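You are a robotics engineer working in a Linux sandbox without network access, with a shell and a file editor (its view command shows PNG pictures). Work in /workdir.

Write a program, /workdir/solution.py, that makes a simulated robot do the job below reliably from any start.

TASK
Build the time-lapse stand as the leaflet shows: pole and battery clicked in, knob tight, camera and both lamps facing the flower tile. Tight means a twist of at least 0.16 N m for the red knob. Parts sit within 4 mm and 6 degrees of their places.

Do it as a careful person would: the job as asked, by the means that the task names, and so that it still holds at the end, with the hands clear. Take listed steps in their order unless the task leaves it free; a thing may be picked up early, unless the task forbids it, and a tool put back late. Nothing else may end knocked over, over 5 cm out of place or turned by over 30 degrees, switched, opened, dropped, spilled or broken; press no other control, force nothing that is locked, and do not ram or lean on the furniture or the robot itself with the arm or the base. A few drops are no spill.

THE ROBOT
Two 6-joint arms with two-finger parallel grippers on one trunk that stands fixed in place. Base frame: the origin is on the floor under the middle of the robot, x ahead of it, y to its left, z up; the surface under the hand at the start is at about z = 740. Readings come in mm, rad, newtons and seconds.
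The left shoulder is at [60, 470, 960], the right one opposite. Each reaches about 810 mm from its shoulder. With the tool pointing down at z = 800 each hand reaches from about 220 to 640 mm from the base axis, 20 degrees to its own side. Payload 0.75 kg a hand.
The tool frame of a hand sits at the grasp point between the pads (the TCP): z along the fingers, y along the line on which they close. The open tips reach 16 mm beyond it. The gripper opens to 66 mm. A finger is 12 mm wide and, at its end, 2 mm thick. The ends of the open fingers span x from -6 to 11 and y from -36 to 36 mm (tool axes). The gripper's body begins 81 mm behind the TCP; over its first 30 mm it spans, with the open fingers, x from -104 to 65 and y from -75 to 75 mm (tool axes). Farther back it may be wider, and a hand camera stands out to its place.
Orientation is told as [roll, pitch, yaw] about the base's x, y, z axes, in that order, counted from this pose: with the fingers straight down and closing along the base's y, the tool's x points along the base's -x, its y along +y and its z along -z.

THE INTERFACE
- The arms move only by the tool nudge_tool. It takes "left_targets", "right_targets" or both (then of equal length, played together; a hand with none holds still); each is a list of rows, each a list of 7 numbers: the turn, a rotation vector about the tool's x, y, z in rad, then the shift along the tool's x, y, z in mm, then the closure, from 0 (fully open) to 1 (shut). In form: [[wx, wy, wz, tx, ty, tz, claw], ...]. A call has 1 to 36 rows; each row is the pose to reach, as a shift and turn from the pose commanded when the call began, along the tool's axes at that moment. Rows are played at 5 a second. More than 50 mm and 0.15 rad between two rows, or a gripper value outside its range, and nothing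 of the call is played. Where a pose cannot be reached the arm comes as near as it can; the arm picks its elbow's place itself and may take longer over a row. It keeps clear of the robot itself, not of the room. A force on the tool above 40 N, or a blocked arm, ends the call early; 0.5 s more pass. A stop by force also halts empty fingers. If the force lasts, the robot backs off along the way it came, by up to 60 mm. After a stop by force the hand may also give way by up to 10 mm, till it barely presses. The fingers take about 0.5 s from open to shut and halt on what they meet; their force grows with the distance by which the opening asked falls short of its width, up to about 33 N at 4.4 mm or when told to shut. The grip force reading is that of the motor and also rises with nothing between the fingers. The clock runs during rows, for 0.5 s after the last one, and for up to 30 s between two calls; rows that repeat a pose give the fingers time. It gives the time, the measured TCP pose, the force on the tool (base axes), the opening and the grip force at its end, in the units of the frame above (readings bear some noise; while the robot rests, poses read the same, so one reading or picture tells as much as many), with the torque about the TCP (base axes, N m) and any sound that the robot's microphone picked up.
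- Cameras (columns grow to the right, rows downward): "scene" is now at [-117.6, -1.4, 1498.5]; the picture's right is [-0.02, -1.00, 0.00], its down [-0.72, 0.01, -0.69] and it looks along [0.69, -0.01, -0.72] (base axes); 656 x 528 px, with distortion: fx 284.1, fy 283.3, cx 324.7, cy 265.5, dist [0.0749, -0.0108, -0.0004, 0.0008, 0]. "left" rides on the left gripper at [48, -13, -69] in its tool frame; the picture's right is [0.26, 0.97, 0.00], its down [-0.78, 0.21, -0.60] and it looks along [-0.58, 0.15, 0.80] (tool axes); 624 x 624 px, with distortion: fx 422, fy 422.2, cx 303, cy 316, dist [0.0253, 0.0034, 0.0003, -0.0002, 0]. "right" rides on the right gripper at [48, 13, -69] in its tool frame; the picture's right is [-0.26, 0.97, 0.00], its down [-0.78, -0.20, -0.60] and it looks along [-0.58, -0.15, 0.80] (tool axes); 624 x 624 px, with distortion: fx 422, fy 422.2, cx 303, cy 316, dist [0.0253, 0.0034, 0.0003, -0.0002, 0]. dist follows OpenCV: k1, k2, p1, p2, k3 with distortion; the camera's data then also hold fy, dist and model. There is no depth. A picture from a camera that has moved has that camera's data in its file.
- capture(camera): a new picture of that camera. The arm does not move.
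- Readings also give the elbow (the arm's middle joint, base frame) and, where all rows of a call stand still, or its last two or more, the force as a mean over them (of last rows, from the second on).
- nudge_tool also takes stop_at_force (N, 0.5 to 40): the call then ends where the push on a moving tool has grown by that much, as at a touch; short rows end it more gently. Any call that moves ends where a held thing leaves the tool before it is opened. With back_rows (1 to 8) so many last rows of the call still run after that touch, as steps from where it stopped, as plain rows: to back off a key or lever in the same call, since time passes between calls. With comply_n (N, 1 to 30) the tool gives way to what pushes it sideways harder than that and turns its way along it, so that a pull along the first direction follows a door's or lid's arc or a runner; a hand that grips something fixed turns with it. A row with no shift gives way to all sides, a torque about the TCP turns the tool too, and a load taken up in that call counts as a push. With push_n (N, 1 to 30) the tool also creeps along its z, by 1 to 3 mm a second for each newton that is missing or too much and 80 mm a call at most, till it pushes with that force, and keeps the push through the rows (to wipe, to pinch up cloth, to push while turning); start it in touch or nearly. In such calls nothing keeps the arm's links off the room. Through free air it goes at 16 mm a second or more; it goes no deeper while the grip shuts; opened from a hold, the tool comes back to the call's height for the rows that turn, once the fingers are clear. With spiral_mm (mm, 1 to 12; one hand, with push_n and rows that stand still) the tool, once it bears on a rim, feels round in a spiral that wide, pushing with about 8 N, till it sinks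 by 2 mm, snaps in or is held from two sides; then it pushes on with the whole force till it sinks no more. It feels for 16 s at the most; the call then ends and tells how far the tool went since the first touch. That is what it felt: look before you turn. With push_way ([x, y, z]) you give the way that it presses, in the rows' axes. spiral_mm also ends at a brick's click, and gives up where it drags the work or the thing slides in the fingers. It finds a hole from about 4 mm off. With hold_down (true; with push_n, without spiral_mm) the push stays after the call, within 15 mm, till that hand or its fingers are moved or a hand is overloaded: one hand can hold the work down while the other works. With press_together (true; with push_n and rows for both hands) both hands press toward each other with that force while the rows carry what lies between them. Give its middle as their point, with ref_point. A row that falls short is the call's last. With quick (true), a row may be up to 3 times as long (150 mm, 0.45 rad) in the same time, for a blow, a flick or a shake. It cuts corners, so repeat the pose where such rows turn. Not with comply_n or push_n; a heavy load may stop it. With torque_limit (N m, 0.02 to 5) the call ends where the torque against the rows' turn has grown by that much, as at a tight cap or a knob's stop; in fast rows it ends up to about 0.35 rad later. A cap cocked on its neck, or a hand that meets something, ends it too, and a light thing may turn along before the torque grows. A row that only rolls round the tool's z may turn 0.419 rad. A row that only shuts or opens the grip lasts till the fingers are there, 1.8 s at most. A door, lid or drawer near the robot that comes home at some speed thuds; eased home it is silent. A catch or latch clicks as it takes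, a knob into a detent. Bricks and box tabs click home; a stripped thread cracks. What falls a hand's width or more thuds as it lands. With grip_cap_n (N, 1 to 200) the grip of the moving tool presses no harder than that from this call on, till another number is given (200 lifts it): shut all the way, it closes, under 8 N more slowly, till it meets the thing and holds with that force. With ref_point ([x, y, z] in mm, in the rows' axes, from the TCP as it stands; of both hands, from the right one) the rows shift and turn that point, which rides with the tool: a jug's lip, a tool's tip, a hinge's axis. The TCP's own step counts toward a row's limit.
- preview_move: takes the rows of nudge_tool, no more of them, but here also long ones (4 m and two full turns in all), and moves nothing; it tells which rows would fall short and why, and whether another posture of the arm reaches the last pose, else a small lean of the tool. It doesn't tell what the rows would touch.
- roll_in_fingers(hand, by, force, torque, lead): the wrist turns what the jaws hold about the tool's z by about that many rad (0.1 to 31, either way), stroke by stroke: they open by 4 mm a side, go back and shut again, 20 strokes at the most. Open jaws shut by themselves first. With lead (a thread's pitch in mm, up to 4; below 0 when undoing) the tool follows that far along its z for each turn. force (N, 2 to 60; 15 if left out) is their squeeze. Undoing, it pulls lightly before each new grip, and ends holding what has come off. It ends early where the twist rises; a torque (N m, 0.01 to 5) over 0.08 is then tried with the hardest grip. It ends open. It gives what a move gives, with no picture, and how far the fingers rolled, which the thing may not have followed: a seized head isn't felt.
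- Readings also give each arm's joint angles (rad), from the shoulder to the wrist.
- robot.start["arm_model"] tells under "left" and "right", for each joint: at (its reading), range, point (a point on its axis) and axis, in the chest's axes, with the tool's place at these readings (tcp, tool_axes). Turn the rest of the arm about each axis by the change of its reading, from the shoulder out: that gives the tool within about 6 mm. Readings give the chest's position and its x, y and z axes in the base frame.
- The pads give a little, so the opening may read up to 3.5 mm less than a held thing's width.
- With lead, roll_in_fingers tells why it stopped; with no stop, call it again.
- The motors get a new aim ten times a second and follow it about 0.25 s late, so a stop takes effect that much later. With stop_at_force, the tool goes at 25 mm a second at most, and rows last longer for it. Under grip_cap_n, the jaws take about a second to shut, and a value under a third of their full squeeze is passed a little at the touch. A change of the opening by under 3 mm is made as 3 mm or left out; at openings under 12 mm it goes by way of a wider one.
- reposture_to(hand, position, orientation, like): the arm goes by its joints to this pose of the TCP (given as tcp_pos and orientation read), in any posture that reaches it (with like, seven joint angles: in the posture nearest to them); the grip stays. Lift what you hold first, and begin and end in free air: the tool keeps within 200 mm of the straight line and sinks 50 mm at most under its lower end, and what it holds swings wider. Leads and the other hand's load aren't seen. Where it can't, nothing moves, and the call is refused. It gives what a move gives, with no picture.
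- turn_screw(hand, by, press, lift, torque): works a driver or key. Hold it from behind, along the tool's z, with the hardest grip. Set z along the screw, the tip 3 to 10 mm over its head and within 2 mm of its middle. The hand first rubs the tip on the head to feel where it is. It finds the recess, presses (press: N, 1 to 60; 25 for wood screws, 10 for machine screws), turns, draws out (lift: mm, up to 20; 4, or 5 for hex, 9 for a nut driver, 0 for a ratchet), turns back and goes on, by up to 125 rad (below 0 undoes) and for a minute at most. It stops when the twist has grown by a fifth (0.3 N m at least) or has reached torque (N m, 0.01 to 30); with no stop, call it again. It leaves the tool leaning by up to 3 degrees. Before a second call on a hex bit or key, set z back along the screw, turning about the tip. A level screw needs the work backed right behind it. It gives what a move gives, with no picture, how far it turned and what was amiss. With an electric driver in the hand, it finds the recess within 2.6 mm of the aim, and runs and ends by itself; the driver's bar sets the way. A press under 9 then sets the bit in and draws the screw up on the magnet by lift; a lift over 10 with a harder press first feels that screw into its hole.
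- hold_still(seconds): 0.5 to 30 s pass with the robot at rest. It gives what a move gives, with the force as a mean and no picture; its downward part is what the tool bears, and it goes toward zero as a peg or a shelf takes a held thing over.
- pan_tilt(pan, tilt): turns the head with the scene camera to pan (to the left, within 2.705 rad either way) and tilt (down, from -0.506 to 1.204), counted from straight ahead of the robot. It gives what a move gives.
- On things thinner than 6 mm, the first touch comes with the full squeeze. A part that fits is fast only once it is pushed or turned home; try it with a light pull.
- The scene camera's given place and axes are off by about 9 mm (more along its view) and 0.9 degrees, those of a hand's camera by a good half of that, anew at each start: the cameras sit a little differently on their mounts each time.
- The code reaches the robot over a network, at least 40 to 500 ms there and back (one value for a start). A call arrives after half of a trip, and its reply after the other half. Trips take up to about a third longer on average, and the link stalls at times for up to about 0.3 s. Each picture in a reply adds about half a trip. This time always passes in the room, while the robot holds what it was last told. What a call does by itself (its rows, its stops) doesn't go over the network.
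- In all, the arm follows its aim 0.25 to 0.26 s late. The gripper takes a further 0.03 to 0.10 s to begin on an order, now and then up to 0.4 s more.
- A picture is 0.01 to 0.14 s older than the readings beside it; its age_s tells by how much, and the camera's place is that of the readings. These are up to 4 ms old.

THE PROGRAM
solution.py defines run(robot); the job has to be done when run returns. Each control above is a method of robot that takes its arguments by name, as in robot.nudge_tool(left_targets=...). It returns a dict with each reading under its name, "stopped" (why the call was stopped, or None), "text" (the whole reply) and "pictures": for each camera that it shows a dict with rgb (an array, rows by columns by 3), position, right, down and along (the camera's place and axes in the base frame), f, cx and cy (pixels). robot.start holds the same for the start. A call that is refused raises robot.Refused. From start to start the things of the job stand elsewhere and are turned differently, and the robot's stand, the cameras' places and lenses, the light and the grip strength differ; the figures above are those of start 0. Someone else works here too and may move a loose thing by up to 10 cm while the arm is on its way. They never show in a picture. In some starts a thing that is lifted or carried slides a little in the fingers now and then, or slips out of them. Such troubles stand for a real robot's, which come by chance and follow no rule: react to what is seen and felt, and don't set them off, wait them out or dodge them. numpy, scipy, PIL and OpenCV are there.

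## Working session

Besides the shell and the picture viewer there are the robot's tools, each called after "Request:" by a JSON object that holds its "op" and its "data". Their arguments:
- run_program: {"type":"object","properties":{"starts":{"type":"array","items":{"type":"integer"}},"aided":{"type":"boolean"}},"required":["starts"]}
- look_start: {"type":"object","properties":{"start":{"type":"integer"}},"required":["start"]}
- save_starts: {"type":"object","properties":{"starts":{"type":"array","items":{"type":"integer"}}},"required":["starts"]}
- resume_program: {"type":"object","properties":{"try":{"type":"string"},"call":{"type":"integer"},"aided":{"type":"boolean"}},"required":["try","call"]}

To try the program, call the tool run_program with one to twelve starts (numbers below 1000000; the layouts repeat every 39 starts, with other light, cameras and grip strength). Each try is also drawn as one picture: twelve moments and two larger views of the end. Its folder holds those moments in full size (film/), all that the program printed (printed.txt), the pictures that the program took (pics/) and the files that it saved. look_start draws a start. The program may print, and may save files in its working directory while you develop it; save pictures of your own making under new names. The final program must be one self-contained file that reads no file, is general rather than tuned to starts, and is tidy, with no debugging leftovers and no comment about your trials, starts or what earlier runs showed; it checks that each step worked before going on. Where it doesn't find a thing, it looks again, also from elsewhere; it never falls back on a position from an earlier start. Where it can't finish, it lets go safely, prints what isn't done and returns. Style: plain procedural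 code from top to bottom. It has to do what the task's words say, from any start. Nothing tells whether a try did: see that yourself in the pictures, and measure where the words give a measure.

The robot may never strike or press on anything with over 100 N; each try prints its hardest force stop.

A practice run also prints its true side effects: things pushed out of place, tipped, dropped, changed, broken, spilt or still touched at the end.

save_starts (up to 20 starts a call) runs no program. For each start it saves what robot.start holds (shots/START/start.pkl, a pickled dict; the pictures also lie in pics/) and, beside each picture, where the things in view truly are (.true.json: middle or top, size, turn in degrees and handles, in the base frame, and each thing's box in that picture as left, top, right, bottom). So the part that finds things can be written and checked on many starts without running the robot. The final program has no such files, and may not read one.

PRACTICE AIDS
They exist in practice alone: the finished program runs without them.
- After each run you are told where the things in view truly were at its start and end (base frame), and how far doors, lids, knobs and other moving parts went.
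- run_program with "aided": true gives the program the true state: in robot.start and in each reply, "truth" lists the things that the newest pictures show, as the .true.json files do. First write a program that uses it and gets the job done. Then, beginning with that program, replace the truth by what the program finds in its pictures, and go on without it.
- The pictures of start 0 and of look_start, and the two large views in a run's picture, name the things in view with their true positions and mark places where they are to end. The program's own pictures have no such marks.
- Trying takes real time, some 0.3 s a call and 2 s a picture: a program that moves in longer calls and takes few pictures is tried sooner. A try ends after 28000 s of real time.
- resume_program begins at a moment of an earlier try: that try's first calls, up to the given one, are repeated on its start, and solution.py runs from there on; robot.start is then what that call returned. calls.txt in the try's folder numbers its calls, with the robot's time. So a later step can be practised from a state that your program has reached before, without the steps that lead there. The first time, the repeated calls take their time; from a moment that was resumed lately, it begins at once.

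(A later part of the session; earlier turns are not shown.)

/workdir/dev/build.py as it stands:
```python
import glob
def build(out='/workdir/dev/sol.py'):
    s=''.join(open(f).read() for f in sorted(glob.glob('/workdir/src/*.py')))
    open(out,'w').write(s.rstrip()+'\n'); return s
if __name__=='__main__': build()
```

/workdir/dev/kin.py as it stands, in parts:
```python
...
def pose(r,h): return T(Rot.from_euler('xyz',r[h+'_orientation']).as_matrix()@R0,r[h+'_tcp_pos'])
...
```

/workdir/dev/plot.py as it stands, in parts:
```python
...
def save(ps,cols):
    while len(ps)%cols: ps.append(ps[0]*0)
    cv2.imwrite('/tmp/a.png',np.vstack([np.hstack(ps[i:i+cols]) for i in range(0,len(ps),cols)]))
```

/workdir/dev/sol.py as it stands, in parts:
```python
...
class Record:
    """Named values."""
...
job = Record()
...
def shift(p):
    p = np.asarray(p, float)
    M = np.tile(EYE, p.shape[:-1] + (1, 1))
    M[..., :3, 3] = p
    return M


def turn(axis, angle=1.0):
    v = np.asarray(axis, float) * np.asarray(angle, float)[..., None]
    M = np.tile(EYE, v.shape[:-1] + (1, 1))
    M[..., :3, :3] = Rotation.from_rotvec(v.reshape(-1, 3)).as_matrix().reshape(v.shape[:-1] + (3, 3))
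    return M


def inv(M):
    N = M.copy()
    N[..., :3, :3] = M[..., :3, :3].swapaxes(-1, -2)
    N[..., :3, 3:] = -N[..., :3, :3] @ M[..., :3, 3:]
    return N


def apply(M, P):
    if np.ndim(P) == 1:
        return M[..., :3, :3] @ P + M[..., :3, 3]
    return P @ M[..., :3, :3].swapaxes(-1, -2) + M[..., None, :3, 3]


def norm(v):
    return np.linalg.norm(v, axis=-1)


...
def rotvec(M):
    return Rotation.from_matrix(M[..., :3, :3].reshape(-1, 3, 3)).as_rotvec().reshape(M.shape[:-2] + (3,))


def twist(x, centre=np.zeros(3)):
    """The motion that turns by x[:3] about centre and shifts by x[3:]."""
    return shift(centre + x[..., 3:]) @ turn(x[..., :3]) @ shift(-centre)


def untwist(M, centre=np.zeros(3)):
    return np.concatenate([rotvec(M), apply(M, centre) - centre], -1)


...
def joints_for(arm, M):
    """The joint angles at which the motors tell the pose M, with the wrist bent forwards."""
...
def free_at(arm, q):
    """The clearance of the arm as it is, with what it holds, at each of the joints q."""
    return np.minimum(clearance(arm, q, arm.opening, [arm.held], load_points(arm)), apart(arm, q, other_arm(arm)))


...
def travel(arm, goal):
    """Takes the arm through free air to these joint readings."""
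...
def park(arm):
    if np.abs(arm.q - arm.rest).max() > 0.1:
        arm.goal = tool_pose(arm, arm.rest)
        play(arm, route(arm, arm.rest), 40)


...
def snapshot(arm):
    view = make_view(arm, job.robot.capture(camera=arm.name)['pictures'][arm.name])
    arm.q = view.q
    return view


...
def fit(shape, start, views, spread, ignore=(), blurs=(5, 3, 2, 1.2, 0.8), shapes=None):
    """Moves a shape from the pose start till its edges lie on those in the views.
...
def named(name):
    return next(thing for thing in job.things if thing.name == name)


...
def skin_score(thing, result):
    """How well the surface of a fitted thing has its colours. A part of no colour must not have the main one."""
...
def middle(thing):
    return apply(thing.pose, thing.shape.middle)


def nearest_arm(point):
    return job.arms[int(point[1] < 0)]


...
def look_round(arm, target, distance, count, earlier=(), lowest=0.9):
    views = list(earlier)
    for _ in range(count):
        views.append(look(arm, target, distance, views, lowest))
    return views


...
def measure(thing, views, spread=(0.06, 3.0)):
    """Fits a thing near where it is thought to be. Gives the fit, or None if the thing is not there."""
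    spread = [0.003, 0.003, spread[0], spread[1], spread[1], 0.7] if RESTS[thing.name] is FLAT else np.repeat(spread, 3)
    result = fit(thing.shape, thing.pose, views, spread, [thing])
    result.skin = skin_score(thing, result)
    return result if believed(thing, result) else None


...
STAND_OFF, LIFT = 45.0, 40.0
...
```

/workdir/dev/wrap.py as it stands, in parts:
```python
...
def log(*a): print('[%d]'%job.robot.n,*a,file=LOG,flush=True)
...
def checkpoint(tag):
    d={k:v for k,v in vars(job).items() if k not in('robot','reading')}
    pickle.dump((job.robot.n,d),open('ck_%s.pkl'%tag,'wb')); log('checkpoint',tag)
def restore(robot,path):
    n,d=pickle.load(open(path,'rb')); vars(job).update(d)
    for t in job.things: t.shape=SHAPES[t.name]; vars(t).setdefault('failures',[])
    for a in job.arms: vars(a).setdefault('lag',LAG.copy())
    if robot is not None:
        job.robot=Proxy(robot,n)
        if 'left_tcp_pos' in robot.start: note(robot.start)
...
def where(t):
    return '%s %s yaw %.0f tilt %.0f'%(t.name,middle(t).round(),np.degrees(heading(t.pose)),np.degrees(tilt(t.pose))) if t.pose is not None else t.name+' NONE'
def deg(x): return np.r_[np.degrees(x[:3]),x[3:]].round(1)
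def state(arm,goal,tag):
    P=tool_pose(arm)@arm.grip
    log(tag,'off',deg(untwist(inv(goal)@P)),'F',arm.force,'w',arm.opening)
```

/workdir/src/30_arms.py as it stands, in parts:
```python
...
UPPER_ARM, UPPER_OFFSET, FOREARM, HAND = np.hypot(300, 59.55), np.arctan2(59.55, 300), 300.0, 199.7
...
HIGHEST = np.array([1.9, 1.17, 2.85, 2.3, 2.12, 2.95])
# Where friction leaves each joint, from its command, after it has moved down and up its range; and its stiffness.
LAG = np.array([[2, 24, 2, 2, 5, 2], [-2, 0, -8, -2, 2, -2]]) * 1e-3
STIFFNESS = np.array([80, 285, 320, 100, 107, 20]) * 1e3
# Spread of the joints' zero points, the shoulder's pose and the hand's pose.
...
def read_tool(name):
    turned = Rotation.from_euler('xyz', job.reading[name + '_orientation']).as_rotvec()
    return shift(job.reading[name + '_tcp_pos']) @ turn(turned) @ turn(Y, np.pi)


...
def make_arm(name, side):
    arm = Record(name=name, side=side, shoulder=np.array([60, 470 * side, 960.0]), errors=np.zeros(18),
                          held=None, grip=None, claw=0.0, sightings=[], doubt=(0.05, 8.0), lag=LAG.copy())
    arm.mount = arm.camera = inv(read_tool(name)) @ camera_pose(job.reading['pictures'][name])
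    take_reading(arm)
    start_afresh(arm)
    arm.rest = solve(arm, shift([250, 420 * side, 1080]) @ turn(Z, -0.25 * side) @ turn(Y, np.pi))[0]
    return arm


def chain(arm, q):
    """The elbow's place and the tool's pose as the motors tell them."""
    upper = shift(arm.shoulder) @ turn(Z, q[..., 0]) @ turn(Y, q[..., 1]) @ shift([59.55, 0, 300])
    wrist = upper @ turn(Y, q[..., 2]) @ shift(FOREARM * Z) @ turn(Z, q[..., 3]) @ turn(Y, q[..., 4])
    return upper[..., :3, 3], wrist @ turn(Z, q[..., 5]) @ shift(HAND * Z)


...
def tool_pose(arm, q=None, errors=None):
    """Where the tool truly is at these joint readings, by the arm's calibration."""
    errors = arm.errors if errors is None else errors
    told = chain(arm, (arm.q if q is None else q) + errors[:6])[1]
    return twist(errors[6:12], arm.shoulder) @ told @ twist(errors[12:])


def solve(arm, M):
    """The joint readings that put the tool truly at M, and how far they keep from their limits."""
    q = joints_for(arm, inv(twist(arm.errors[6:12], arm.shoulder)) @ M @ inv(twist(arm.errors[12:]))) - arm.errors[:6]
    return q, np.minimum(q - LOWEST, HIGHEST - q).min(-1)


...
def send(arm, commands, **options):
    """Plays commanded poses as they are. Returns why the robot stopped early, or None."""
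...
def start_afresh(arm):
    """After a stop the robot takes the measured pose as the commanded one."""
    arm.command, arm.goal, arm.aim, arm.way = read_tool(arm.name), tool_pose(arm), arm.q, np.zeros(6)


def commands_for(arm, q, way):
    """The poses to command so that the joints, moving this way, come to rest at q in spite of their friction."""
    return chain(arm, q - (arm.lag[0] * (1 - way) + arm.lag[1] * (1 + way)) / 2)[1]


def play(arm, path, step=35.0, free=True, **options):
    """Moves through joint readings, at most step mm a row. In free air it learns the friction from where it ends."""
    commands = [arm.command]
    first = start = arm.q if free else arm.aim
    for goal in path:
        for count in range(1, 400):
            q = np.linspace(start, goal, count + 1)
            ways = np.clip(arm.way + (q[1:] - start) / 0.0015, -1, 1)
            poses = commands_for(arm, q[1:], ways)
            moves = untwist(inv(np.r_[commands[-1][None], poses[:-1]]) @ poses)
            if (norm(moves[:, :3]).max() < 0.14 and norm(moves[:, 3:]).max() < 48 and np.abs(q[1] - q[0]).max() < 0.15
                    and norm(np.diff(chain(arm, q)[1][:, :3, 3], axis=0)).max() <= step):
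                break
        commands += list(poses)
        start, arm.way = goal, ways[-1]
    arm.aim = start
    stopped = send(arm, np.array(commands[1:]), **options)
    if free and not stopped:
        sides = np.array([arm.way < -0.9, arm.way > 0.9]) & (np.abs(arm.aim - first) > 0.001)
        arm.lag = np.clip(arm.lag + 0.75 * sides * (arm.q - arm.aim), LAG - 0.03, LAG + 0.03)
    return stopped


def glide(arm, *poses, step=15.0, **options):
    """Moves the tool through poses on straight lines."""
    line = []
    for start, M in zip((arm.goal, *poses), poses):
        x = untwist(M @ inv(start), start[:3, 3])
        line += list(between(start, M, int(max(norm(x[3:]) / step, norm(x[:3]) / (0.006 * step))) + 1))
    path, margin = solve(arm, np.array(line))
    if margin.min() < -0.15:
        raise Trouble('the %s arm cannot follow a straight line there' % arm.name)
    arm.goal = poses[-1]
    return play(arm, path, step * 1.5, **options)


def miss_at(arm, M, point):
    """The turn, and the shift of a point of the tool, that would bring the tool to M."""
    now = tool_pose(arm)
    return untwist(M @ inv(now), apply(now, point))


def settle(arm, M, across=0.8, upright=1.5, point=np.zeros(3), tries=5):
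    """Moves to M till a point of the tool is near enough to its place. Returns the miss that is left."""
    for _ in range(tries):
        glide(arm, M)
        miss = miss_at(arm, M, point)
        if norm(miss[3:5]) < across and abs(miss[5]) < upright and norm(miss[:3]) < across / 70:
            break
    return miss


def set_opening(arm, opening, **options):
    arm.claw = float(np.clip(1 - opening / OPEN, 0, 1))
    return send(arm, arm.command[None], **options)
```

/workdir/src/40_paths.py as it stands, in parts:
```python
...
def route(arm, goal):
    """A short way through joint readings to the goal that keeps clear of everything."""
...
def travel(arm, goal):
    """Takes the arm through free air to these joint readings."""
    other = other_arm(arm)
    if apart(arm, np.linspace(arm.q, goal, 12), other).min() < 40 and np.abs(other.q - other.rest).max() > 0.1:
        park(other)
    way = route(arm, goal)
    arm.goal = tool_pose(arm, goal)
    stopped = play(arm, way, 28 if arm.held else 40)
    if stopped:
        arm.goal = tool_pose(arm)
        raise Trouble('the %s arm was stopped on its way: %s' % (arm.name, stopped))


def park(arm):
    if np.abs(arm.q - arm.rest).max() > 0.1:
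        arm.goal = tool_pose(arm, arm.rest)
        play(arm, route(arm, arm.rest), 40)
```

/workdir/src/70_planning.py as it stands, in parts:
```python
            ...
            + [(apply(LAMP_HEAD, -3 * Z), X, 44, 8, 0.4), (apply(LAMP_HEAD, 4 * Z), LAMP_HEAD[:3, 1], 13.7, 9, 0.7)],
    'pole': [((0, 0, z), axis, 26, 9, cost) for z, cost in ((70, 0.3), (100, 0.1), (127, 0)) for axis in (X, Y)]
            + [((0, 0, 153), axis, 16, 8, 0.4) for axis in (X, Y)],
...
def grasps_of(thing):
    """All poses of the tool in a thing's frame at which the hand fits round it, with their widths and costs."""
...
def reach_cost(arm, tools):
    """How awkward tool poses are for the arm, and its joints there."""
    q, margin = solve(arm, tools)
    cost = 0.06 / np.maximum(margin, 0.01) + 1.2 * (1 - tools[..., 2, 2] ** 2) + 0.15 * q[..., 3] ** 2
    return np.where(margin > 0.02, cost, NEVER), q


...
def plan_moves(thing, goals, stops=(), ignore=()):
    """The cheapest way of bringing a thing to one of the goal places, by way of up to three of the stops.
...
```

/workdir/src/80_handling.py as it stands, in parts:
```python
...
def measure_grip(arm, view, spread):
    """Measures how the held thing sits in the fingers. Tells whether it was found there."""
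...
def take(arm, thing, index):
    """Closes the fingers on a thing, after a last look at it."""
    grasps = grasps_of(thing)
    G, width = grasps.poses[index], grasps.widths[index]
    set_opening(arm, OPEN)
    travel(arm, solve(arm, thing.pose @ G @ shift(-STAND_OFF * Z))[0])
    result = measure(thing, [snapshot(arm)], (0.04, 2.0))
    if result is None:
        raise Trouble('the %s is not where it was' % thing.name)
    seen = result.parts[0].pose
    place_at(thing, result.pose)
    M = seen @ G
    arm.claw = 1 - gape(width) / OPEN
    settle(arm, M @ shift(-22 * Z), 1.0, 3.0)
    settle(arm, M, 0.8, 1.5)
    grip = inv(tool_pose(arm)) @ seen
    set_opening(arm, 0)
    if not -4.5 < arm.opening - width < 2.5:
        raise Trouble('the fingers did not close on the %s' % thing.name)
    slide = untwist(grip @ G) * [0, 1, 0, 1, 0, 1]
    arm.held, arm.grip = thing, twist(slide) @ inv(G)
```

```bash
cd /workdir; python - <<'E'
import re
p='src/30_arms.py'; s=open(p).read()
s=s.replace('''# Where friction leaves each joint, from its command, after it has moved down and up its range; and its stiffness.
LAG = np.array([[2, 24, 2, 2, 5, 2], [-2, 0, -8, -2, 2, -2]]) * 1e-3
''','''# Where friction leaves each joint, from its command, after it has moved down and up its range; what each mm of the
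# wrist's reach adds to that; and the joints' stiffness.
LAG = np.array([[1, -14, 25, 4, 7, 3], [-1, -16, 1, -3, -1, -3]]) * 1e-3
LAG_PER_MM = np.array([[0, 78, -42, 0, 0, 0], [0, 24, -23, 0, 0, 0]]) * 1e-6
''')
s=s.replace("doubt=(0.05, 8.0), lag=LAG.copy())","doubt=(0.05, 8.0))")
s=s.replace('''    arm.command, arm.goal, arm.aim, arm.way = read_tool(arm.name), tool_pose(arm), arm.q, np.zeros(6)
''','''    arm.command, arm.goal, arm.aim = read_tool(arm.name), tool_pose(arm), arm.q
    arm.way, arm.trim = np.zeros(6), np.zeros(6)
''')
a=s.index('def commands_for'); b=s.index('def glide')
s=s[:a]+'''def commands_for(arm, q, way):
    """The poses to command so that the joints, moving this way, come to rest at q in spite of their friction."""
    reach = norm((apply(chain(arm, q)[1], -HAND * Z) - arm.shoulder)[..., :2])[..., None]
    down, up = (LAG[i] + reach * LAG_PER_MM[i] for i in (0, 1))
    return chain(arm, q + arm.trim - (down * (1 - way) + up * (1 + way)) / 2)[1]


def play(arm, path, step=35.0, learn=0.0, start=None, **options):
    """Moves through joint readings, at most step mm a row. In free air it can learn a share of its miss."""
    commands = [arm.command]
    start = arm.aim if start is None else start
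    for goal in path:
        for count in range(1, 400):
            q = np.linspace(start, goal, count + 1)
            ways = np.clip(arm.way + (q[1:] - start) / 0.002, -1, 1)
            poses = commands_for(arm, q[1:], ways)
            moves = untwist(inv(np.r_[commands[-1][None], poses[:-1]]) @ poses)
            if (norm(moves[:, :3]).max() < 0.14 and norm(moves[:, 3:]).max() < 48 and np.abs(q[1] - q[0]).max() < 0.15
                    and norm(np.diff(chain(arm, q)[1][:, :3, 3], axis=0)).max() <= step):
                break
        commands += list(poses)
        start, arm.way = goal, ways[-1]
    arm.aim = start
    stopped = send(arm, np.array(commands[1:]), **options)
    if not stopped:
        arm.trim = np.clip(arm.trim + learn * (arm.aim - arm.q), -0.03, 0.03)
    return stopped


'''+s[b:]
a=s.index('def settle'); b=s.index('def set_opening')
s=s[:a]+'''def settle(arm, M, across=0.8, upright=1.5, point=np.zeros(3), back=6 * Z, tries=6):
    """Comes to M, always from the same side, till a point of the tool is near its place. Gives the miss that is left."""
    for _ in range(tries):
        glide(arm, shift(back) @ M, M, learn=0.7)
        miss = miss_at(arm, M, point)
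        if norm(miss[3:5]) < across and abs(miss[5]) < upright and norm(miss[:3]) < across / 70:
            break
    return miss


'''+s[b:]
open(p,'w').write(s)
p='src/40_paths.py'; s=open(p).read()
s=s.replace('''    arm.goal = tool_pose(arm, goal)
    stopped = play(arm, way, 28 if arm.held else 40)''','''    arm.goal, arm.trim = tool_pose(arm, goal), np.zeros(6)
    stopped = play(arm, way, 28 if arm.held else 40, start=arm.q)''')
s=s.replace("play(arm, route(arm, arm.rest), 40)","play(arm, route(arm, arm.rest), 40, start=arm.q)")
open(p,'w').write(s)
p='src/70_planning.py'; s=open(p).read()
s=s.replace('''    cost = 0.06 / np.maximum(margin, 0.01) + 1.2 * (1 - tools[..., 2, 2] ** 2) + 0.15 * q[..., 3] ** 2
''','''    cost = (0.06 / np.maximum(margin, 0.01) + 0.8 * (1 - tools[..., 2, 2] ** 2) + 0.15 * q[..., 3] ** 2
            + 6 * np.maximum(1.4 - q[..., 2], 0) ** 2)
''')
s=s.replace("for z, cost in ((70, 0.3), (100, 0.1), (127, 0))","for z, cost in ((55, 0), (70, 0), (90, 0), (127, 0))")
open(p,'w').write(s)
p='dev/wrap.py'; s=open(p).read()
s=s.replace("vars(a).setdefault('lag',LAG.copy())","vars(a).setdefault('trim',np.zeros(6))")
open(p,'w').write(s)
E
python dev/build.py; cat runs/017_start0/solution.py; cat > /tmp/p.py <<'E'
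import os; os.chdir('/tmp')
import sys; sys.path.insert(0,'/workdir/dev')
from wrap import *
restore(None,'/workdir/runs/015_start0/ck_survey.pkl')
B=named('base').pose
for t in job.things: print(where(t))
t=named('pole'); G=grasps_of(t)
for w in(0.01,0.03):
  goals=[Record(pose=B@shift([0,65,20])@turn(Z,k*np.pi/2),cost=0,fussy=lambda T:w*(T[:,2,3]-760)) for k in range(4)]
  c,m=plan_moves(t,goals); m=m[0]
  T=m.place.pose@G.poses[m.grasp]; print(c,m.arm.name,G.poses[m.grasp][:3,3],T[:3,2],solve(m.arm,T),solve(m.arm,t.pose@G.poses[m.grasp]))
E
python /tmp/p.py
```

```text
import sys; sys.path.insert(0,'/workdir/dev')
from wrap import *
def state(arm,goal,tag):
    P=tool_pose(arm)@arm.grip
    log(tag,'off',deg(untwist(inv(goal)@P)),'cmd-read',(arm.command[:3,3]-sol.read_tool(arm.name)[:3,3]).round(1),'F',arm.force,'w',arm.opening)
def run(robot):
    restore(robot,'/workdir/runs/015_start0/ck_survey.pkl')
    for t in job.things: t.failures=[]
    b=named('base')
    for name,locs,depth in (('tile',[shift([0,-40,20])@turn(Z,k*np.pi/2) for k in range(4)],4),('pole',[shift([0,65,20])@turn(Z,k*np.pi/2) for k in range(4)],26)):
        t=named(name); arm=nearest_arm(t.pose[:3,3])
        r=measure(t,look_round(arm,middle(t),200,2)); log('measure',r.score,r.skin,deg(untwist(inv(t.pose)@r.pose))); t.pose=r.pose
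        c,m=plan_moves(t,[Record(pose=b.pose@l,local=l,cost=0,fussy=lambda T:0) for l in locs]); m=m[0]; arm=m.arm
        take(arm,t,m.grasp); log('taken',arm.opening,deg(untwist(tool_pose(arm)@inv(arm.goal),arm.goal[:3,3])))
        for k in range(2):
            g=arm.grip; ok=measure_grip(arm,snapshot(arm),1); log('grip',ok,arm.grip_score,deg(untwist(arm.grip@inv(g))))
            if k==0: glide(arm,shift(LIFT*Z)@arm.goal); log('lifted',deg(untwist(tool_pose(arm)@inv(arm.goal),arm.goal[:3,3])),arm.force)
        goal=m.place.pose; foot=arm.grip[:3,3]
        travel(arm,solve(arm,shift((depth+30)*Z)@goal@inv(arm.grip))[0]); state(arm,goal,'hover')
        for h in (30,4):
            n=job.robot.n; settle(arm,shift((depth+h)*Z)@goal@inv(arm.grip),0.4,1.5,arm.grip[:3,3]); state(arm,goal,'settled %d'%(job.robot.n-n))
            v=snapshot(arm); g=arm.grip; ok=measure_grip(arm,v,1); log('grip',ok,arm.grip_score,deg(untwist(arm.grip@inv(g))))
            r=fit(b.shape,b.pose,[v],[.003,.003,.02,2,2,.7],[b]); new=r.parts[0].pose@m.place.local; log('base',r.score,r.amount,skin_score(b,r),deg(untwist(inv(goal)@new))); goal=new if r.score>.6 else goal
        settle(arm,shift((depth+3)*Z)@goal@inv(arm.grip),0.3,1.5,arm.grip[:3,3]); state(arm,goal,'ready'); checkpoint(name)
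        for k in range(8 if name=='tile' else 14):
            s=glide(arm,shift(-(2 if name=='tile' else 3)*Z)@arm.goal); state(arm,goal,'down %d'%k)
            if s: break
        v=snapshot(arm); g=arm.grip; ok=measure_grip(arm,v,1); log('grip',ok,arm.grip_score,deg(untwist(arm.grip@inv(g))))
        glide(arm,shift(6*Z)@arm.goal); state(arm,goal,'eased')
        set_opening(arm,gape(arm.opening+2)); t.pose=goal; arm.held=None; state(arm,goal,'open')
        glide(arm,arm.goal@shift(-STAND_OFF*Z))
        vs=look_round(arm,middle(t),230,2); r=measure(t,vs); rb=measure(b,vs)
        log('check',r and r.score,r and deg(untwist(inv(rb.pose@m.place.local)@r.pose)),'base moved',deg(untwist(inv(b.pose)@rb.pose))); b.pose=rb.pose
base [410. -12. 763.] yaw -89 tilt 0
lamp board [414. 258. 749.] yaw -95 tilt 0
boom board [ 402. -266.  748.] yaw -90 tilt 0
leaflet [746. 108. 872.] yaw -108 tilt 0
battery [384. 261. 753.] yaw -156 tilt 88
knob [339. 174. 753.] yaw 146 tilt 0
tile [ 299. -214.  751.] yaw 70 tilt 1
camera [ 677. -248.  754.] yaw -180 tilt 1
boom [ 473. -194.  763.] yaw -86 tilt 0
pole [486. 298. 831.] yaw -96 tilt 0
lamp [436. 166. 754.] yaw 89 tilt 82
lamp [435. 256. 763.] yaw 67 tilt 81
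weight [316. 265. 755.] yaw -53 tilt 1
5.120629131793976 left [-0.97  0.   62.83] [ 0.01 -0.61 -0.79] (array([-0.7 ,  0.88,  1.11, -0.69,  0.78,  1.24]), np.float64(0.2871924460736106)) (array([-0.1 ,  0.61,  1.72, -0.82,  0.96,  2.08]), np.float64(0.5643334236006918))
6.368009448051453 left [-7.83  0.   55.97] [ 0.01 -0.79 -0.61] (array([-0.64,  0.87,  1.3 , -1.23,  0.69, -1.37]), np.float64(0.30153411822575626)) (array([-0.01,  0.71,  1.7 , -1.06,  1.11, -0.81]), np.float64(0.46178495473180825))
```

```bash
cd /workdir; python - <<'E'
p='src/80_handling.py'; s=open(p).read()
s=s.replace('''    settle(arm, M @ shift(-22 * Z), 1.0, 3.0)
    settle(arm, M, 0.8, 1.5)
''','''    settle(arm, M @ shift(-22 * Z), 1.2, 3.0, back=-8 * M[:3, 2])
    settle(arm, M, 1.0, 1.5, back=-8 * M[:3, 2])
''')
open(p,'w').write(s)
E
python dev/build.py; cat > solution.py <<'E'
import sys; sys.path.insert(0,'/workdir/dev')
from wrap import *
def run(robot):
    restore(robot,'/workdir/runs/015_start0/ck_survey.pkl')
    b=named('base')
    for name,locs,depth in (('pole',[shift([0,65,20])@turn(Z,k*np.pi/2) for k in range(4)],26),):
        t=named(name); arm=nearest_arm(t.pose[:3,3])
        r=measure(t,look_round(arm,middle(t),200,2)); t.pose=r.pose
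        c,m=plan_moves(t,[Record(pose=b.pose@l,local=l,cost=0,fussy=lambda T:0.03*(T[:,2,3]-760)) for l in locs]); m=m[0]; arm=m.arm
        n=job.robot.n
        take(arm,t,m.grasp); log('taken',job.robot.n-n,arm.opening,deg(untwist(tool_pose(arm)@inv(arm.goal),arm.goal[:3,3])))
        for k in range(2):
            g=arm.grip; ok=measure_grip(arm,snapshot(arm),1); log('grip',ok,arm.grip_score,deg(untwist(arm.grip@inv(g))))
            if k==0: glide(arm,shift(LIFT*Z)@arm.goal); log('lifted',deg(untwist(tool_pose(arm)@inv(arm.goal),arm.goal[:3,3])),arm.force)
        goal=m.place.pose; foot=arm.grip[:3,3]
        travel(arm,solve(arm,shift((depth+30)*Z)@goal@inv(arm.grip))[0]); state(arm,goal,'hover')
        for h in (30,8):
            n=job.robot.n; settle(arm,shift((depth+h)*Z)@goal@inv(arm.grip),0.6,1.5,arm.grip[:3,3]); state(arm,goal,'settled %d'%(job.robot.n-n))
            v=snapshot(arm); g=arm.grip; ok=measure_grip(arm,v,1); log('grip',ok,arm.grip_score,deg(untwist(arm.grip@inv(g))))
            r=fit(b.shape,b.pose,[v],[.003,.003,.02,2,2,.7],[b]); new=r.parts[0].pose@m.place.local; log('base',r.score,r.amount,skin_score(b,r),deg(untwist(inv(goal)@new))); goal=new if r.score>.6 else goal
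        job.goal,job.local=goal,m.place.local; checkpoint(name)
        for k in range(12):
            glide(arm,shift((depth+10)*Z)@goal@inv(arm.grip),shift((depth+4)*Z)@goal@inv(arm.grip),learn=0.5); state(arm,goal,'free')
E
```

```text
(no output)
```

Request:
{"op": "resume_program", "data": {"try": "015_start0", "call": 63}}

```text
start 0: the program ran to its end; ended at 214 s after 47 calls; force stops 0; side effects: rig pole is still touched; picture: runs/031_start0/film.png
truly, at the start (base frame, mm): stand base middle [415.0, -11.0, 763.0], turned -89.0 degrees; flower tile middle [305.0, -213.0, 754.0], turned -110.0 degrees; camera boom middle [479.0, -193.0, 765.0], turned -86.0 degrees; counterweight middle [321.0, 266.0, 756.0], turned 87.0 degrees; little camera middle [682.0, -246.0, 758.0], turned 0.0 degrees; little lamp middle [439.0, 257.0, 764.0], turned 67.0 degrees; little lamp middle [440.0, 167.0, 755.0], turned 89.0 degrees; orange battery middle [389.0, 260.0, 759.0], turned -155.0 degrees; square pole middle [490.0, 299.0, 833.0], turned -95.0 degrees; red knob middle [345.0, 175.0, 758.0], turned 26.0 degrees; pole and lamp board middle [416.0, 259.0, 750.0], turned -94.0 degrees; boom and camera board middle [408.0, -265.0, 748.0], turned -90.0 degrees; camera stand leaflet middle [746.0, 109.0, 873.0], turned -108.0 degrees
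truly, at the end (base frame, mm): stand base middle [415.0, -11.0, 763.0], turned -89.0 degrees; flower tile middle [305.0, -213.0, 754.0], turned -110.0 degrees; camera boom middle [479.0, -193.0, 765.0], turned -86.0 degrees; counterweight middle [320.0, 266.0, 756.0], turned 88.0 degrees; little camera middle [682.0, -246.0, 758.0], turned 0.0 degrees; little lamp middle [438.0, 258.0, 764.0], turned 67.0 degrees; little lamp middle [440.0, 168.0, 755.0], turned 89.0 degrees; orange battery middle [388.0, 260.0, 759.0], turned -155.0 degrees; square pole middle [483.0, -10.0, 878.0], turned -89.0 degrees; red knob middle [344.0, 175.0, 758.0], turned 26.0 degrees; camera stand leaflet middle [746.0, 109.0, 873.0], turned -108.0 degrees; pole and lamp board middle [416.0, 260.0, 750.0], turned -94.0 degrees; boom and camera board middle [408.0, -265.0, 748.0], turned -90.0 degrees
```

```bash
cd /workdir; cut -c1-200 runs/031*/log.txt; tail -5 runs/031*/printed.txt; cat dev/pics.py; ls runs/031*/pics | tail
```

```text
[80] taken 13 25.5 [ 0.  -0.1  0.2  0.7 -1.7 -0.7]
[81] grip True 0.9314738891343564 [ 0.1  0.2 -1.1  2.5  0.3  0. ]
[82] lifted [-0.   0.3 -0.3 -0.5  0.7 -2. ] [ 8.8 -0.3 -6.5]
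[83] grip True 0.9318631111969546 [ 0.2 -0.2  0.1 -0.6 -0.   0.3]
[84] hover off [-0.2  0.5 -0.2 -0.7 -4.  52.9] F [ 0.7 -0.2  1.9] w 25.2
[90] settled 6 off [ 0.1 -0.1  0.3  1.1  2.8 58. ] F [-1.2  1.7  1.1] w 25.2
[91] grip True 0.9037578807489255 [-0.1  0.1  1.1 -0.9 -0.2  0.7]
[91] base 0.8803660528319084 75.91999999999999 0.9051061889542986 [-0.1  0.  -0.  -0.6 -0.2  0.3]
[97] settled 6 off [-0.4  0.2  0.3 -1.9 -0.3 30.9] F [-0.3 -0.2  0.1] w 25.2
[98] grip True 0.9215956208209616 [ 0.   0.1  0.  -0.6 -0.1  0.5]
[98] base 0.9029614375207712 112.4 0.8800517797661835 [-0.  -0.  -0.   0.3  0.1 -0.5]
[98] checkpoint pole
[99] free off [ 0.2 -0.   0.  -0.2  2.5 33.2] F [-7.8  4.4  0.5] w 25.2
[100] free off [ 0.4 -0.   0.2 -0.1  4.1 33.5] F [-0.2  0.1  1.1] w 25.2
[101] free off [ 0.4  0.  -0.1  0.3  0.7 31.1] F [ 2.3 -1.6  0.1] w 25.2
[102] free off [-0.2 -0.   0.2 -0.4 -1.  28.9] F [ 3.9 -1.3 -1.9] w 25.2
[103] free off [-0.1 -0.   0.1 -0.2 -1.3 28.9] F [ 3.3 -1.3 -2. ] w 25.2
[104] free off [-0.1 -0.2 -0.1  0.9 -1.4 30.7] F [ 2.8 -1.8 -0.4] w 25.2
[105] free off [ 0.1  0.1 -0.2  0.3 -0.6 29.6] F [-6.5  5.8  1.2] w 25.2
[106] free off [ 0.1  0.1  0.2  0.4  0.5 29.8] F [ 1.   0.5 -0.4] w 25.2
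[107] free off [-0.2  0.1 -0.1 -0.2 -2.2 28.7] F [-0.8 -0.9 -1.9] w 25.2
[108] free off [ 0.1 -0.1 -0.1  1.  -0.4 31.5] F [-0.1  0.4  0.3] w 25.2
[109] free off [-0.3  0.  -0.2  0.6 -1.1 31.6] F [-6.9  5.1  1.1] w 25.2
[110] free off [ 0.3  0.  -0.   0.6  1.8 31.5] F [-1.2  0.8  0.5] w 25.2
import sys,glob,cv2,numpy as np
# usage: pics.py run cols size idx...   (hand pictures, turned upright)
r=sorted(glob.glob('/workdir/runs/'+sys.argv[1]+'*'))[-1]; fs=sorted(glob.glob(r+'/pics/*.png')); cols,size=int(sys.argv[2]),int(sys.argv[3])
idx=sys.argv[4:]; sel=[]
for i in idx: sel+=eval('fs[%s]'%i) if ':' in i else [fs[int(i)]]
ims=[]
for f in sel:
    im=cv2.imread(f); im=im if 'scene' in f else im[::-1,::-1]
    im=cv2.resize((255*(im/230.).clip(0,1)**0.7).astype(np.uint8),(size,size),interpolation=cv2.INTER_AREA); cv2.putText(im,f.split('/')[-1][:-4],(3,13),0,.45,(0,255,255)); ims.append(im)
while len(ims)%cols: ims.append(0*ims[0])
cv2.imwrite('/tmp/a.png',np.vstack([np.hstack(ims[i:i+cols]) for i in range(0,len(ims),cols)]))
090_left.json
090_left.png
103_left.json
103_left.png
105_left.json
105_left.png
114_left.json
114_left.png
122_left.json
122_left.png
```

```bash
cd /workdir; cat > solution.py <<'E'
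import sys; sys.path.insert(0,'/workdir/dev')
from wrap import *
def run(robot):
    restore(robot,'/workdir/runs/031_start0/ck_pole.pkl')
    arm=job.arms[0]; b=named('base'); depth=26; half=np.array([13,13,0.]); th=0.08
    rim=shift(depth*Z)@job.goal
    def st(tag):
        P=inv(rim)@tool_pose(arm)@arm.grip
        log(tag,'rot',np.degrees(rotvec(P)).round(1),'corner',((apply(P,s*half)-s*half)*(s+Z)).round(1),'F',arm.force)
    for trial,s in enumerate([(1,1),(1,-1),(-1,-1),(-1,1)]*2):
        s=np.r_[s,0.]; corner=s*half
        def T(off,h,k=1): return rim@shift(-s*off+h*Z)@twist(np.r_[k*th*np.cross(Z,s),0,0,0],corner)@inv(arm.grip)
        log('--- trial',s)
        glide(arm,T(2.5,14),T(2.5,9),learn=0.7); st('hover')
        glide(arm,T(2.5,6),learn=0.7); st('hover')
        glide(arm,T(2.5,3),learn=0.5); st('hover')
        glide(arm,T(2.5,-4.5)); st('land')
        for off,h in((0.5,-5),(-1.5,-5.5),(-3.5,-6)): glide(arm,T(off,h)); st('sweep')
        glide(arm,T(-2.5,-8,0.5)); st('half')
        glide(arm,T(-1,-11,0)); st('straight')
        glide(arm,T(0,-15,0)); st('down')
        glide(arm,T(0,-3,0),T(0,22,0))
        v=snapshot(arm); g=arm.grip; ok=measure_grip(arm,v,2); log('grip',round(arm.grip_score,2),deg(untwist(arm.grip@inv(g))))
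        r=fit(b.shape,b.pose,[v],[.003,.003,.02,2,2,.7],[b]); new=shift(depth*Z)@r.parts[0].pose@job.local; log('base',round(r.score,2),deg(untwist(inv(rim)@new))); rim=new; b.pose=r.pose
E
```

```text
(no output)
```

Request:
{"op": "resume_program", "data": {"try": "031_start0", "call": 98}}

```text
start 0: the program ran to its end; ended at 301 s after 96 calls; force stops 0; side effects: rig pole is still touched; picture: runs/032_start0/film.png
truly, at the start (base frame, mm): stand base middle [415.0, -11.0, 763.0], turned -89.0 degrees; flower tile middle [305.0, -213.0, 754.0], turned -110.0 degrees; camera boom middle [479.0, -193.0, 765.0], turned -86.0 degrees; counterweight middle [321.0, 266.0, 756.0], turned 87.0 degrees; little camera middle [682.0, -246.0, 758.0], turned 0.0 degrees; little lamp middle [439.0, 257.0, 764.0], turned 67.0 degrees; little lamp middle [440.0, 167.0, 755.0], turned 89.0 degrees; orange battery middle [389.0, 260.0, 759.0], turned -155.0 degrees; square pole middle [490.0, 299.0, 833.0], turned -95.0 degrees; red knob middle [345.0, 175.0, 758.0], turned 26.0 degrees; pole and lamp board middle [416.0, 259.0, 750.0], turned -94.0 degrees; boom and camera board middle [408.0, -265.0, 748.0], turned -90.0 degrees; camera stand leaflet middle [746.0, 109.0, 873.0], turned -108.0 degrees
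truly, at the end (base frame, mm): stand base middle [415.0, -11.0, 763.0], turned -89.0 degrees; flower tile middle [305.0, -213.0, 754.0], turned -110.0 degrees; camera boom middle [479.0, -193.0, 765.0], turned -86.0 degrees; counterweight middle [320.0, 266.0, 756.0], turned 88.0 degrees; little camera middle [682.0, -246.0, 758.0], turned 0.0 degrees; little lamp middle [438.0, 258.0, 764.0], turned 67.0 degrees; little lamp middle [440.0, 168.0, 755.0], turned 89.0 degrees; orange battery middle [388.0, 260.0, 759.0], turned -155.0 degrees; square pole middle [476.0, -9.0, 916.0], turned -87.0 degrees; red knob middle [344.0, 175.0, 758.0], turned 26.0 degrees; camera stand leaflet middle [746.0, 109.0, 873.0], turned -108.0 degrees; pole and lamp board middle [416.0, 260.0, 750.0], turned -94.0 degrees; boom and camera board middle [408.0, -265.0, 748.0], turned -90.0 degrees
```

```bash
cd /workdir; cut -c1-200 runs/032*/log.txt | sed 's/  */ /g; s/\[ /[/g'; tail -5 runs/032*/printed.txt
```

```text
[98] --- trial [1. 1. 0.]
[99] hover rot [-4.4 4.4 0.4] corner [-4.6 2.1 14.7] F [-8.8 7.2 0.8]
[100] hover rot [-3.9 4.3 -0.1] corner [-1.2 0.3 11.1] F [0.6 0.2 1. ]
[101] hover rot [-4.5 4.7 -0.1] corner [-3.3 -3. 3.5] F [1.5 0.6 0.9]
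[102] land rot [-4.7 4.6 0. ] corner [-2.8 -4.6 -4.5] F [1. -0.6 2.3]
[103] sweep rot [-4.9 4.7 0.3] corner [-0.5 -2.4 -5.5] F [-7.7 6.5 1.1]
[104] sweep rot [-4.8 4.7 0. ] corner [1. -0.7 -6.1] F [-11. 9.1 1.2]
[105] sweep rot [-5.6 4.8 0. ] corner [4.5 -0.4 -5.7] F [-13.2 10.6 3.9]
[106] half rot [-2.6 2.7 -0.3] corner [5.8 -0.5 -11.7] F [10.8 -9.2 -7.6]
[107] straight rot [0.3 -0. -0.3] corner [5.1 -1.2 -9.4] F [11.2 -10.1 -5.7]
[108] down rot [0.4 -0.2 -0.3] corner [5.1 -1.2 -9.5] F [0.3 -2. 2.2]
[110] grip 0.89 [-0.1 -1.4 1. -7.1 -0.4 4.7]
[110] base 0.89 [0. 0. 0.1 -0.2 -0.1 0.5]
[110] --- trial [1. -1. 0.]
[111] hover rot [4. 4.8 -0. ] corner [-0.7 0.9 3.2] F [3.1 -2.4 0.4]
[112] hover rot [4. 4.9 0.1] corner [-2.3 -0.7 3. ] F [1.8 -1.4 -0.5]
[113] hover rot [4.6 4.9 -0.2] corner [-2.8 -1.2 2.2] F [4. -2.4 -0.8]
[114] land rot [5.1 4.1 -0.2] corner [-0. -2.7 1.2] F [0.7 -0.7 1.3]
[115] sweep rot [5. 4.1 -0. ] corner [-0.2 -2.9 0.3] F [-0.2 1.3 0.5]
[116] sweep rot [5. 4.1 0.1] corner [-0.6 -2.5 -1.5] F [1.1 -0.4 2. ]
[117] sweep rot [4.9 4.3 0.1] corner [1.5 1. -3.2] F [1.9 -1.4 1.2]
[118] half rot [3. 1.9 0. ] corner [2.5 -1.2 -0.9] F [-6.2 4.1 0.2]
[119] straight rot [0.8 -0.1 -0.1] corner [0. -3.7 -4.7] F [-6.6 4.7 1.9]
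[120] down rot [0.9 -0.3 -0.3] corner [0.1 -3.4 -7.6] F [-6. 4.5 1.6]
[122] grip 0.77 [1.7 -1.2 1.2 -0.9 -1.4 -0.5]
[122] base 0.88 [-0.1 -0. 0. -0.3 0.1 0.2]
[122] --- trial [-1. -1. 0.]
[123] hover rot [5.4 -5. 0.3] corner [-4. -5.3 13.7] F [-1.4 0.7 1.6]
[124] hover rot [5. -4.7 0.1] corner [-2.2 -4.4 8.3] F [-1.5 -0.7 0.9]
[125] hover rot [4.6 -4.4 0.2] corner [-0.8 -3.5 3.8] F [-2.3 1.5 1.2]
[126] land rot [4.8 -4.6 -0. ] corner [-1.3 -3. -4.1] F [0.6 -0.3 1.6]
[127] sweep rot [4.4 -4.4 -0. ] corner [0.4 -0.8 -6.7] F [6.8 -5.8 -5.9]
[128] sweep rot [4.2 -4.2 -0.1] corner [2.5 2.7 -8.8] F [9.5 -6.5 -6.6]
[129] sweep rot [4.2 -4.2 -0.1] corner [4.1 4.9 -10. ] F [8.6 -6.7 -7.4]
[130] half rot [1.9 -2.6 0.2] corner [3.1 2.5 -5.8] F [-8. 5.2 1.3]
[131] straight rot [-0.2 -0.2 -0.2] corner [2.6 1.3 -9.7] F [-8.3 5.6 1.2]
[132] down rot [-0.2 -0.2 -0.3] corner [1. -0. -13.2] F [-8.6 6.6 2.7]
[134] grip 0.77 [-1.1 0.3 -0.2 -6.5 0.4 5.2]
[134] base 0.89 [0. -0. -0. 0.2 0. -0.3]
[134] --- trial [-1. 1. 0.]
[135] hover rot [-5.2 -4.1 -0.3] corner [0.4 -4.4 5.7] F [-6.3 3.8 0.7]
[136] hover rot [-5. -4.5 0.1] corner [-0.9 -3.1 5. ] F [-4.2 3.9 1.1]
[137] hover rot [-5.1 -4.4 0.1] corner [-1.2 -3.2 2.7] F [-6.1 5.2 2.3]
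[138] land rot [-4.4 -4.8 0.2] corner [-4. -1. -5.2] F [-7.7 6.3 0.4]
[139] sweep rot [-3.9 -5. -0.5] corner [-4.5 -1.5 -4.2] F [-5.5 2.9 0.9]
[140] sweep rot [-3.8 -5.3 -0.4] corner [-3.2 2.6 -1.5] F [-8.6 5.4 2.2]
[141] sweep rot [-3.9 -5.3 -0.4] corner [-1.2 4.6 -1.1] F [-7. 4.4 1.4]
[142] half rot [-2.2 -2.6 -0.1] corner [-0.6 2.1 -7.7] F [8.7 -7. -7.3]
[143] straight rot [0.5 -0.4 -0.3] corner [-1.8 1.2 -9.1] F [10.1 -6.9 -7. ]
[144] down rot [0.8 -0.4 0.2] corner [-1.1 1.4 -12.1] F [-0.4 0.6 1.6]
[146] grip 0.68 [0.5 -1.7 2.1 -3.1 -1.7 0.9]
[146] base 0.9 [0. -0. 0. 0. 0.1 0.3]
[146] --- trial [1. 1. 0.]
[147] hover rot [-4.1 4. -0.1] corner [0.5 -1.4 12.1] F [-2. 2.5 1.5]
[148] hover rot [-4. 4.1 -0.4] corner [-0.4 -3. 8.2] F [1. -0.7 1.5]
[149] hover rot [-4.7 4.4 -0.1] corner [-1.3 -4. 4.6] F [0.3 0. 2.6]
[150] land rot [-4.7 4.8 -0. ] corner [-2.5 -4. -4.2] F [0.9 0. 1.9]
[151] sweep rot [-4.7 4.7 0.1] corner [-0.9 -1.5 -4.6] F [-9.3 6.7 0.8]
[152] sweep rot [-4.6 4.7 0.1] corner [0.6 0.7 -5.2] F [-10.1 7.3 0.7]
[153] sweep rot [-4.5 4.8 0.1] corner [2.3 3. -6.7] F [-9.1 7. -0.1]
[154] half rot [-2.5 2.9 -0.3] corner [2.6 0.6 -14. ] F [11. -9. -5.]
[155] straight rot [-0.4 0.7 0.1] corner [1.8 -0.3 -15.9] F [10.5 -7.4 -6.1]
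[156] down rot [0.1 0.4 0.2] corner [-0.7 2. -16.9] F [1.7 -2.6 -0.3]
[158] grip 0.72 [1.2 0. 0.1 -0.3 -0.6 -0.1]
[158] base 0.89 [-0. -0.1 0. -0.1 -0.1 -0.3]
[158] --- trial [1. -1. 0.]
[159] hover rot [4.3 4.8 0.3] corner [-2.2 -4.2 10.2] F [-3. 1.8 1.7]
[160] hover rot [4.8 4.6 0.2] corner [-2.6 -4.3 6.7] F [-0.4 0.5 0.9]
[161] hover rot [4.6 4.9 0.1] corner [-2.9 -1. 2.6] F [1.2 -0.5 1.8]
[162] land rot [4.4 4.7 -0.4] corner [-2.6 1.1 -7.3] F [-1.9 1. 2.3]
[163] sweep rot [4.4 4.7 -0.1] corner [-2.3 0.3 -8.3] F [-2.7 2.1 2.7]
[164] sweep rot [4.5 4.7 -0.2] corner [-0.1 2.2 -8.5] F [1.5 -0.1 0.5]
[165] sweep rot [4.4 4.6 -0.1] corner [2.1 4.8 -10. ] F [2.1 -1.1 1.4]
[166] half rot [2.4 2.5 -0.1] corner [2.4 3. -8.5] F [-6.5 4.6 1.8]
[167] straight rot [0.4 -0.2 -0.2] corner [1.8 0.1 -11.5] F [-7.6 4.9 2.4]
[168] down rot [0.2 -0.4 -0.3] corner [1.7 -0.3 -13.7] F [-4.6 2.8 1.4]
[170] grip 0.58 [-0.1 -1.2 1.8 -1.3 -0.9 0.3]
[170] base 0.88 [0. 0. -0. 0.2 0. -0.3]
[170] --- trial [-1. -1. 0.]
[171] hover rot [4.7 -4.4 -0.2] corner [-2.9 -2.8 4.7] F [-2.7 1.7 0.7]
[172] hover rot [4.3 -4.4 0.1] corner [-2.4 -2. 3.6] F [2.3 -1. 1.3]
[173] hover rot [4.8 -4.7 -0.1] corner [-2.7 -2.8 3.5] F [0.3 -1.3 1.2]
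[174] land rot [4.8 -4.9 -0. ] corner [-2.9 -2.5 -1.9] F [0.9 0. 2.2]
[175] sweep rot [4.3 -4.5 0.2] corner [0.3 1.1 -8.5] F [9.6 -6.8 -7.9]
[176] sweep rot [4.6 -4.7 0.3] corner [1.6 2.8 -7.4] F [9.1 -5.5 -5.9]
[177] sweep rot [4.5 -4.6 0.2] corner [3.4 4.9 -8.3] F [8.9 -6.3 -6.3]
[178] half rot [2.4 -2.6 0.1] corner [2.7 2.9 -5.4] F [-7.2 4.6 1.9]
[179] straight rot [-0.1 -0.5 -0.1] corner [1.4 0.7 -9. ] F [-8.3 4.2 2.3]
[180] down rot [-0.1 -0.3 -0.3] corner [1.1 0.4 -12.1] F [-7.7 5.2 1.3]
[182] grip 0.55 [0.2 -0.4 0.6 -0.4 -0.6 -0.2]
[182] base 0.9 [0. -0. -0. 0. -0.1 0.1]
[182] --- trial [-1. 1. 0.]
[183] hover rot [-4.3 -4.7 -0.3] corner [-2.4 -0.8 11.4] F [-6.9 5. 1.2]
[184] hover rot [-4.3 -5.1 -0.1] corner [-3.2 0.5 10.5] F [0.5 0. 2.2]
[185] hover rot [-4.2 -4.9 0.4] corner [-2. 0.3 4.2] F [-0.3 0.3 1.7]
[186] land rot [-4.7 -4.6 0.5] corner [-1.3 -1.5 -5. ] F [-2.9 2.2 1.3]
[187] sweep rot [-5.2 -4.6 0.1] corner [-1.2 -4.5 -8. ] F [-8.2 4.9 1. ]
[188] sweep rot [-5.2 -4.6 0.1] corner [0.9 -2.7 -7.9] F [-7.5 4. 0.6]
[189] sweep rot [-5.3 -4.6 -0. ] corner [3. -0.9 -8.4] F [-7.3 5. 1.7]
[190] half rot [-3.3 -2. -0.3] corner [2.6 -1.2 -16.3] F [9.1 -5.4 -7.3]
[191] straight rot [-0.9 0.5 0.1] corner [1.9 -3.7 -18.3] F [9.2 -7. -7.6]
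[192] down rot [-0.4 0.2 -0.1] corner [1.8 -3.2 -18.7] F [1.1 0.3 2. ]
[194] grip 0.47 [0. 0. 0. -0. -0. 0.]
[194] base 0.9 [0. 0. 0. -0.3 0.1 -0.2]
```

```bash
cd /workdir; python dev/pics.py 032 3 400 -8 -7 -1; cp /tmp/a.png /tmp/b.png; python dev/pics.py 031 3 400 -3:; python -c "
import cv2,numpy as np
cv2.imwrite('/tmp/a.png',np.vstack([cv2.imread('/tmp/a.png'),cv2.imread('/tmp/b.png')]))"
```

```text
(no output)
```

View /tmp/a.png

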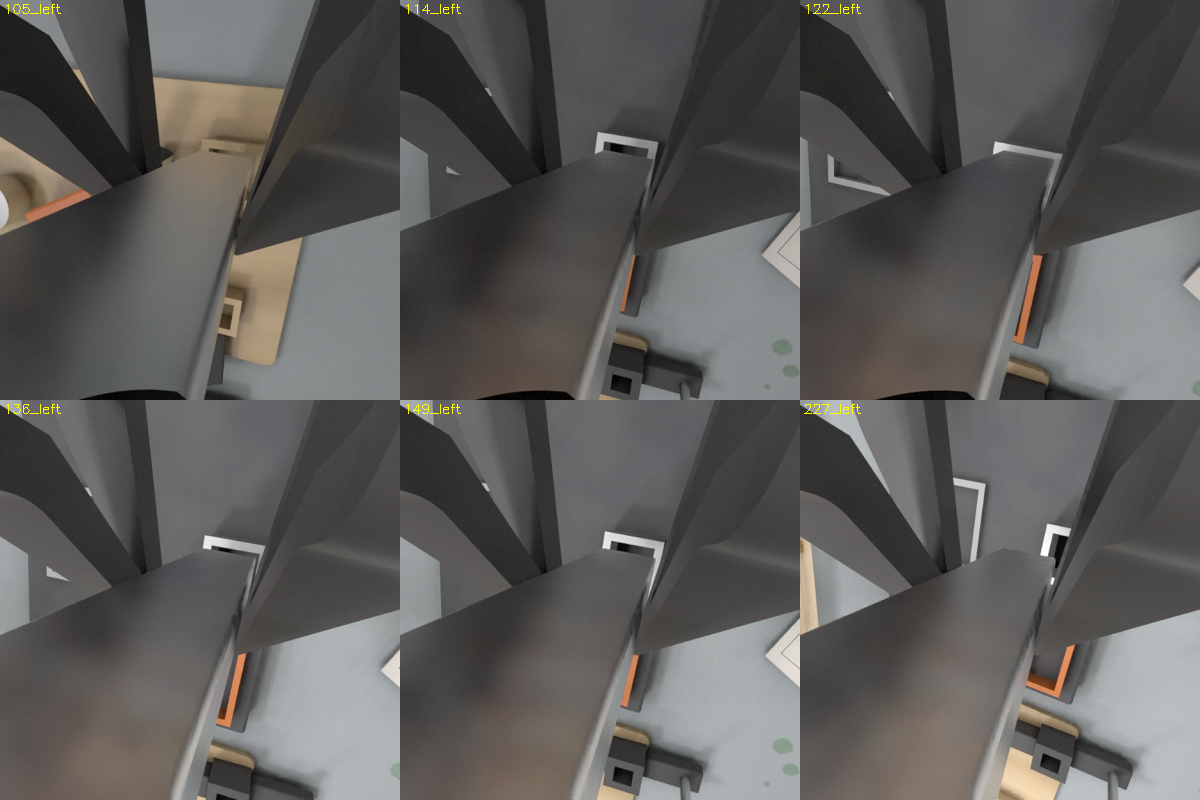

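```bash
cd /workdir; cat > solution.py <<'E'
import sys; sys.path.insert(0,'/workdir/dev')
from wrap import *
def run(robot):
    s=os.getcwd().split('start')[1]
    restore(robot,'/workdir/runs/015_start%s/ck_survey.pkl'%s)
    rng=np.random.default_rng(int(s)); D=[]
    def rec(arm,kind,q0): D.append(np.r_[arm.side,kind,q0,joints_for(arm,arm.command),arm.q,arm.force,job.reading[arm.name+'_moment']])
    for arm in job.arms:
        n=0
        while n<22:
            p=[rng.uniform(280,560),arm.side*rng.uniform(-80,380),rng.uniform(820,960)]
            M=shift(p)@turn(Z,rng.uniform(-3,3))@turn(Y,np.pi+rng.uniform(0,1.0))@turn(Z,rng.uniform(-3,3))
            q,m=solve(arm,M)
            if m<0.15 or abs(q[3])>1.6: continue
            if free_at(arm,q+rng.normal(size=(8,6))*0.05).min()<29: continue
            try: travel(arm,q)
            except Trouble as e: continue
            n+=1; way=rng.choice([-1,1],6)
            for w in (way,-way):
                for k,size in enumerate((0.03,0.008,0.004,0.004)):
                    q0=arm.q; play(arm,[arm.aim+w*size]); rec(arm,k,q0)
        park(arm)
    np.save('fr.npy',np.array(D))
E
```

```text
(no output)
```

Request:
{"op": "resume_program", "data": {"try": "015_start7", "call": 65}}

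```text
start 7: the program ran to its end; ended at 683 s after 400 calls; force stops 0; side effects: none; picture: runs/033_start7/film.png
truly, at the start (base frame, mm): stand base middle [453.0, -27.0, 763.0], turned -4.0 degrees; flower tile middle [338.0, -326.0, 754.0], turned 59.0 degrees; camera boom middle [450.0, -206.0, 765.0], turned -85.0 degrees; counterweight middle [371.0, 340.0, 756.0], turned -174.0 degrees; little camera middle [599.0, -334.0, 761.0], turned -15.0 degrees; little lamp middle [447.0, 162.0, 760.0], turned -1.0 degrees; little lamp middle [565.0, 205.0, 755.0], turned 2.0 degrees; orange battery middle [482.0, 266.0, 759.0], turned 86.0 degrees; square pole middle [528.0, 295.0, 833.0], turned -90.0 degrees; red knob middle [369.0, 223.0, 758.0], turned -113.0 degrees; pole and lamp board middle [458.0, 250.0, 750.0], turned -90.0 degrees; boom and camera board middle [452.0, -258.0, 748.0], turned -85.0 degrees; camera stand leaflet middle [786.0, -23.0, 873.0], turned -75.0 degrees
truly, at the end (base frame, mm): stand base middle [453.0, -27.0, 763.0], turned -4.0 degrees; flower tile middle [338.0, -326.0, 754.0], turned 59.0 degrees; camera boom middle [450.0, -206.0, 765.0], turned -85.0 degrees; counterweight middle [371.0, 340.0, 756.0], turned -174.0 degrees; little camera middle [599.0, -334.0, 761.0], turned -15.0 degrees; little lamp middle [447.0, 162.0, 760.0], turned -1.0 degrees; little lamp middle [565.0, 205.0, 755.0], turned 2.0 degrees; orange battery middle [482.0, 266.0, 759.0], turned 86.0 degrees; square pole middle [528.0, 295.0, 833.0], turned -90.0 degrees; red knob middle [369.0, 223.0, 758.0], turned -113.0 degrees; boom and camera board middle [452.0, -258.0, 748.0], turned -85.0 degrees; pole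 and lamp board middle [458.0, 250.0, 750.0], turned -90.0 degrees
```

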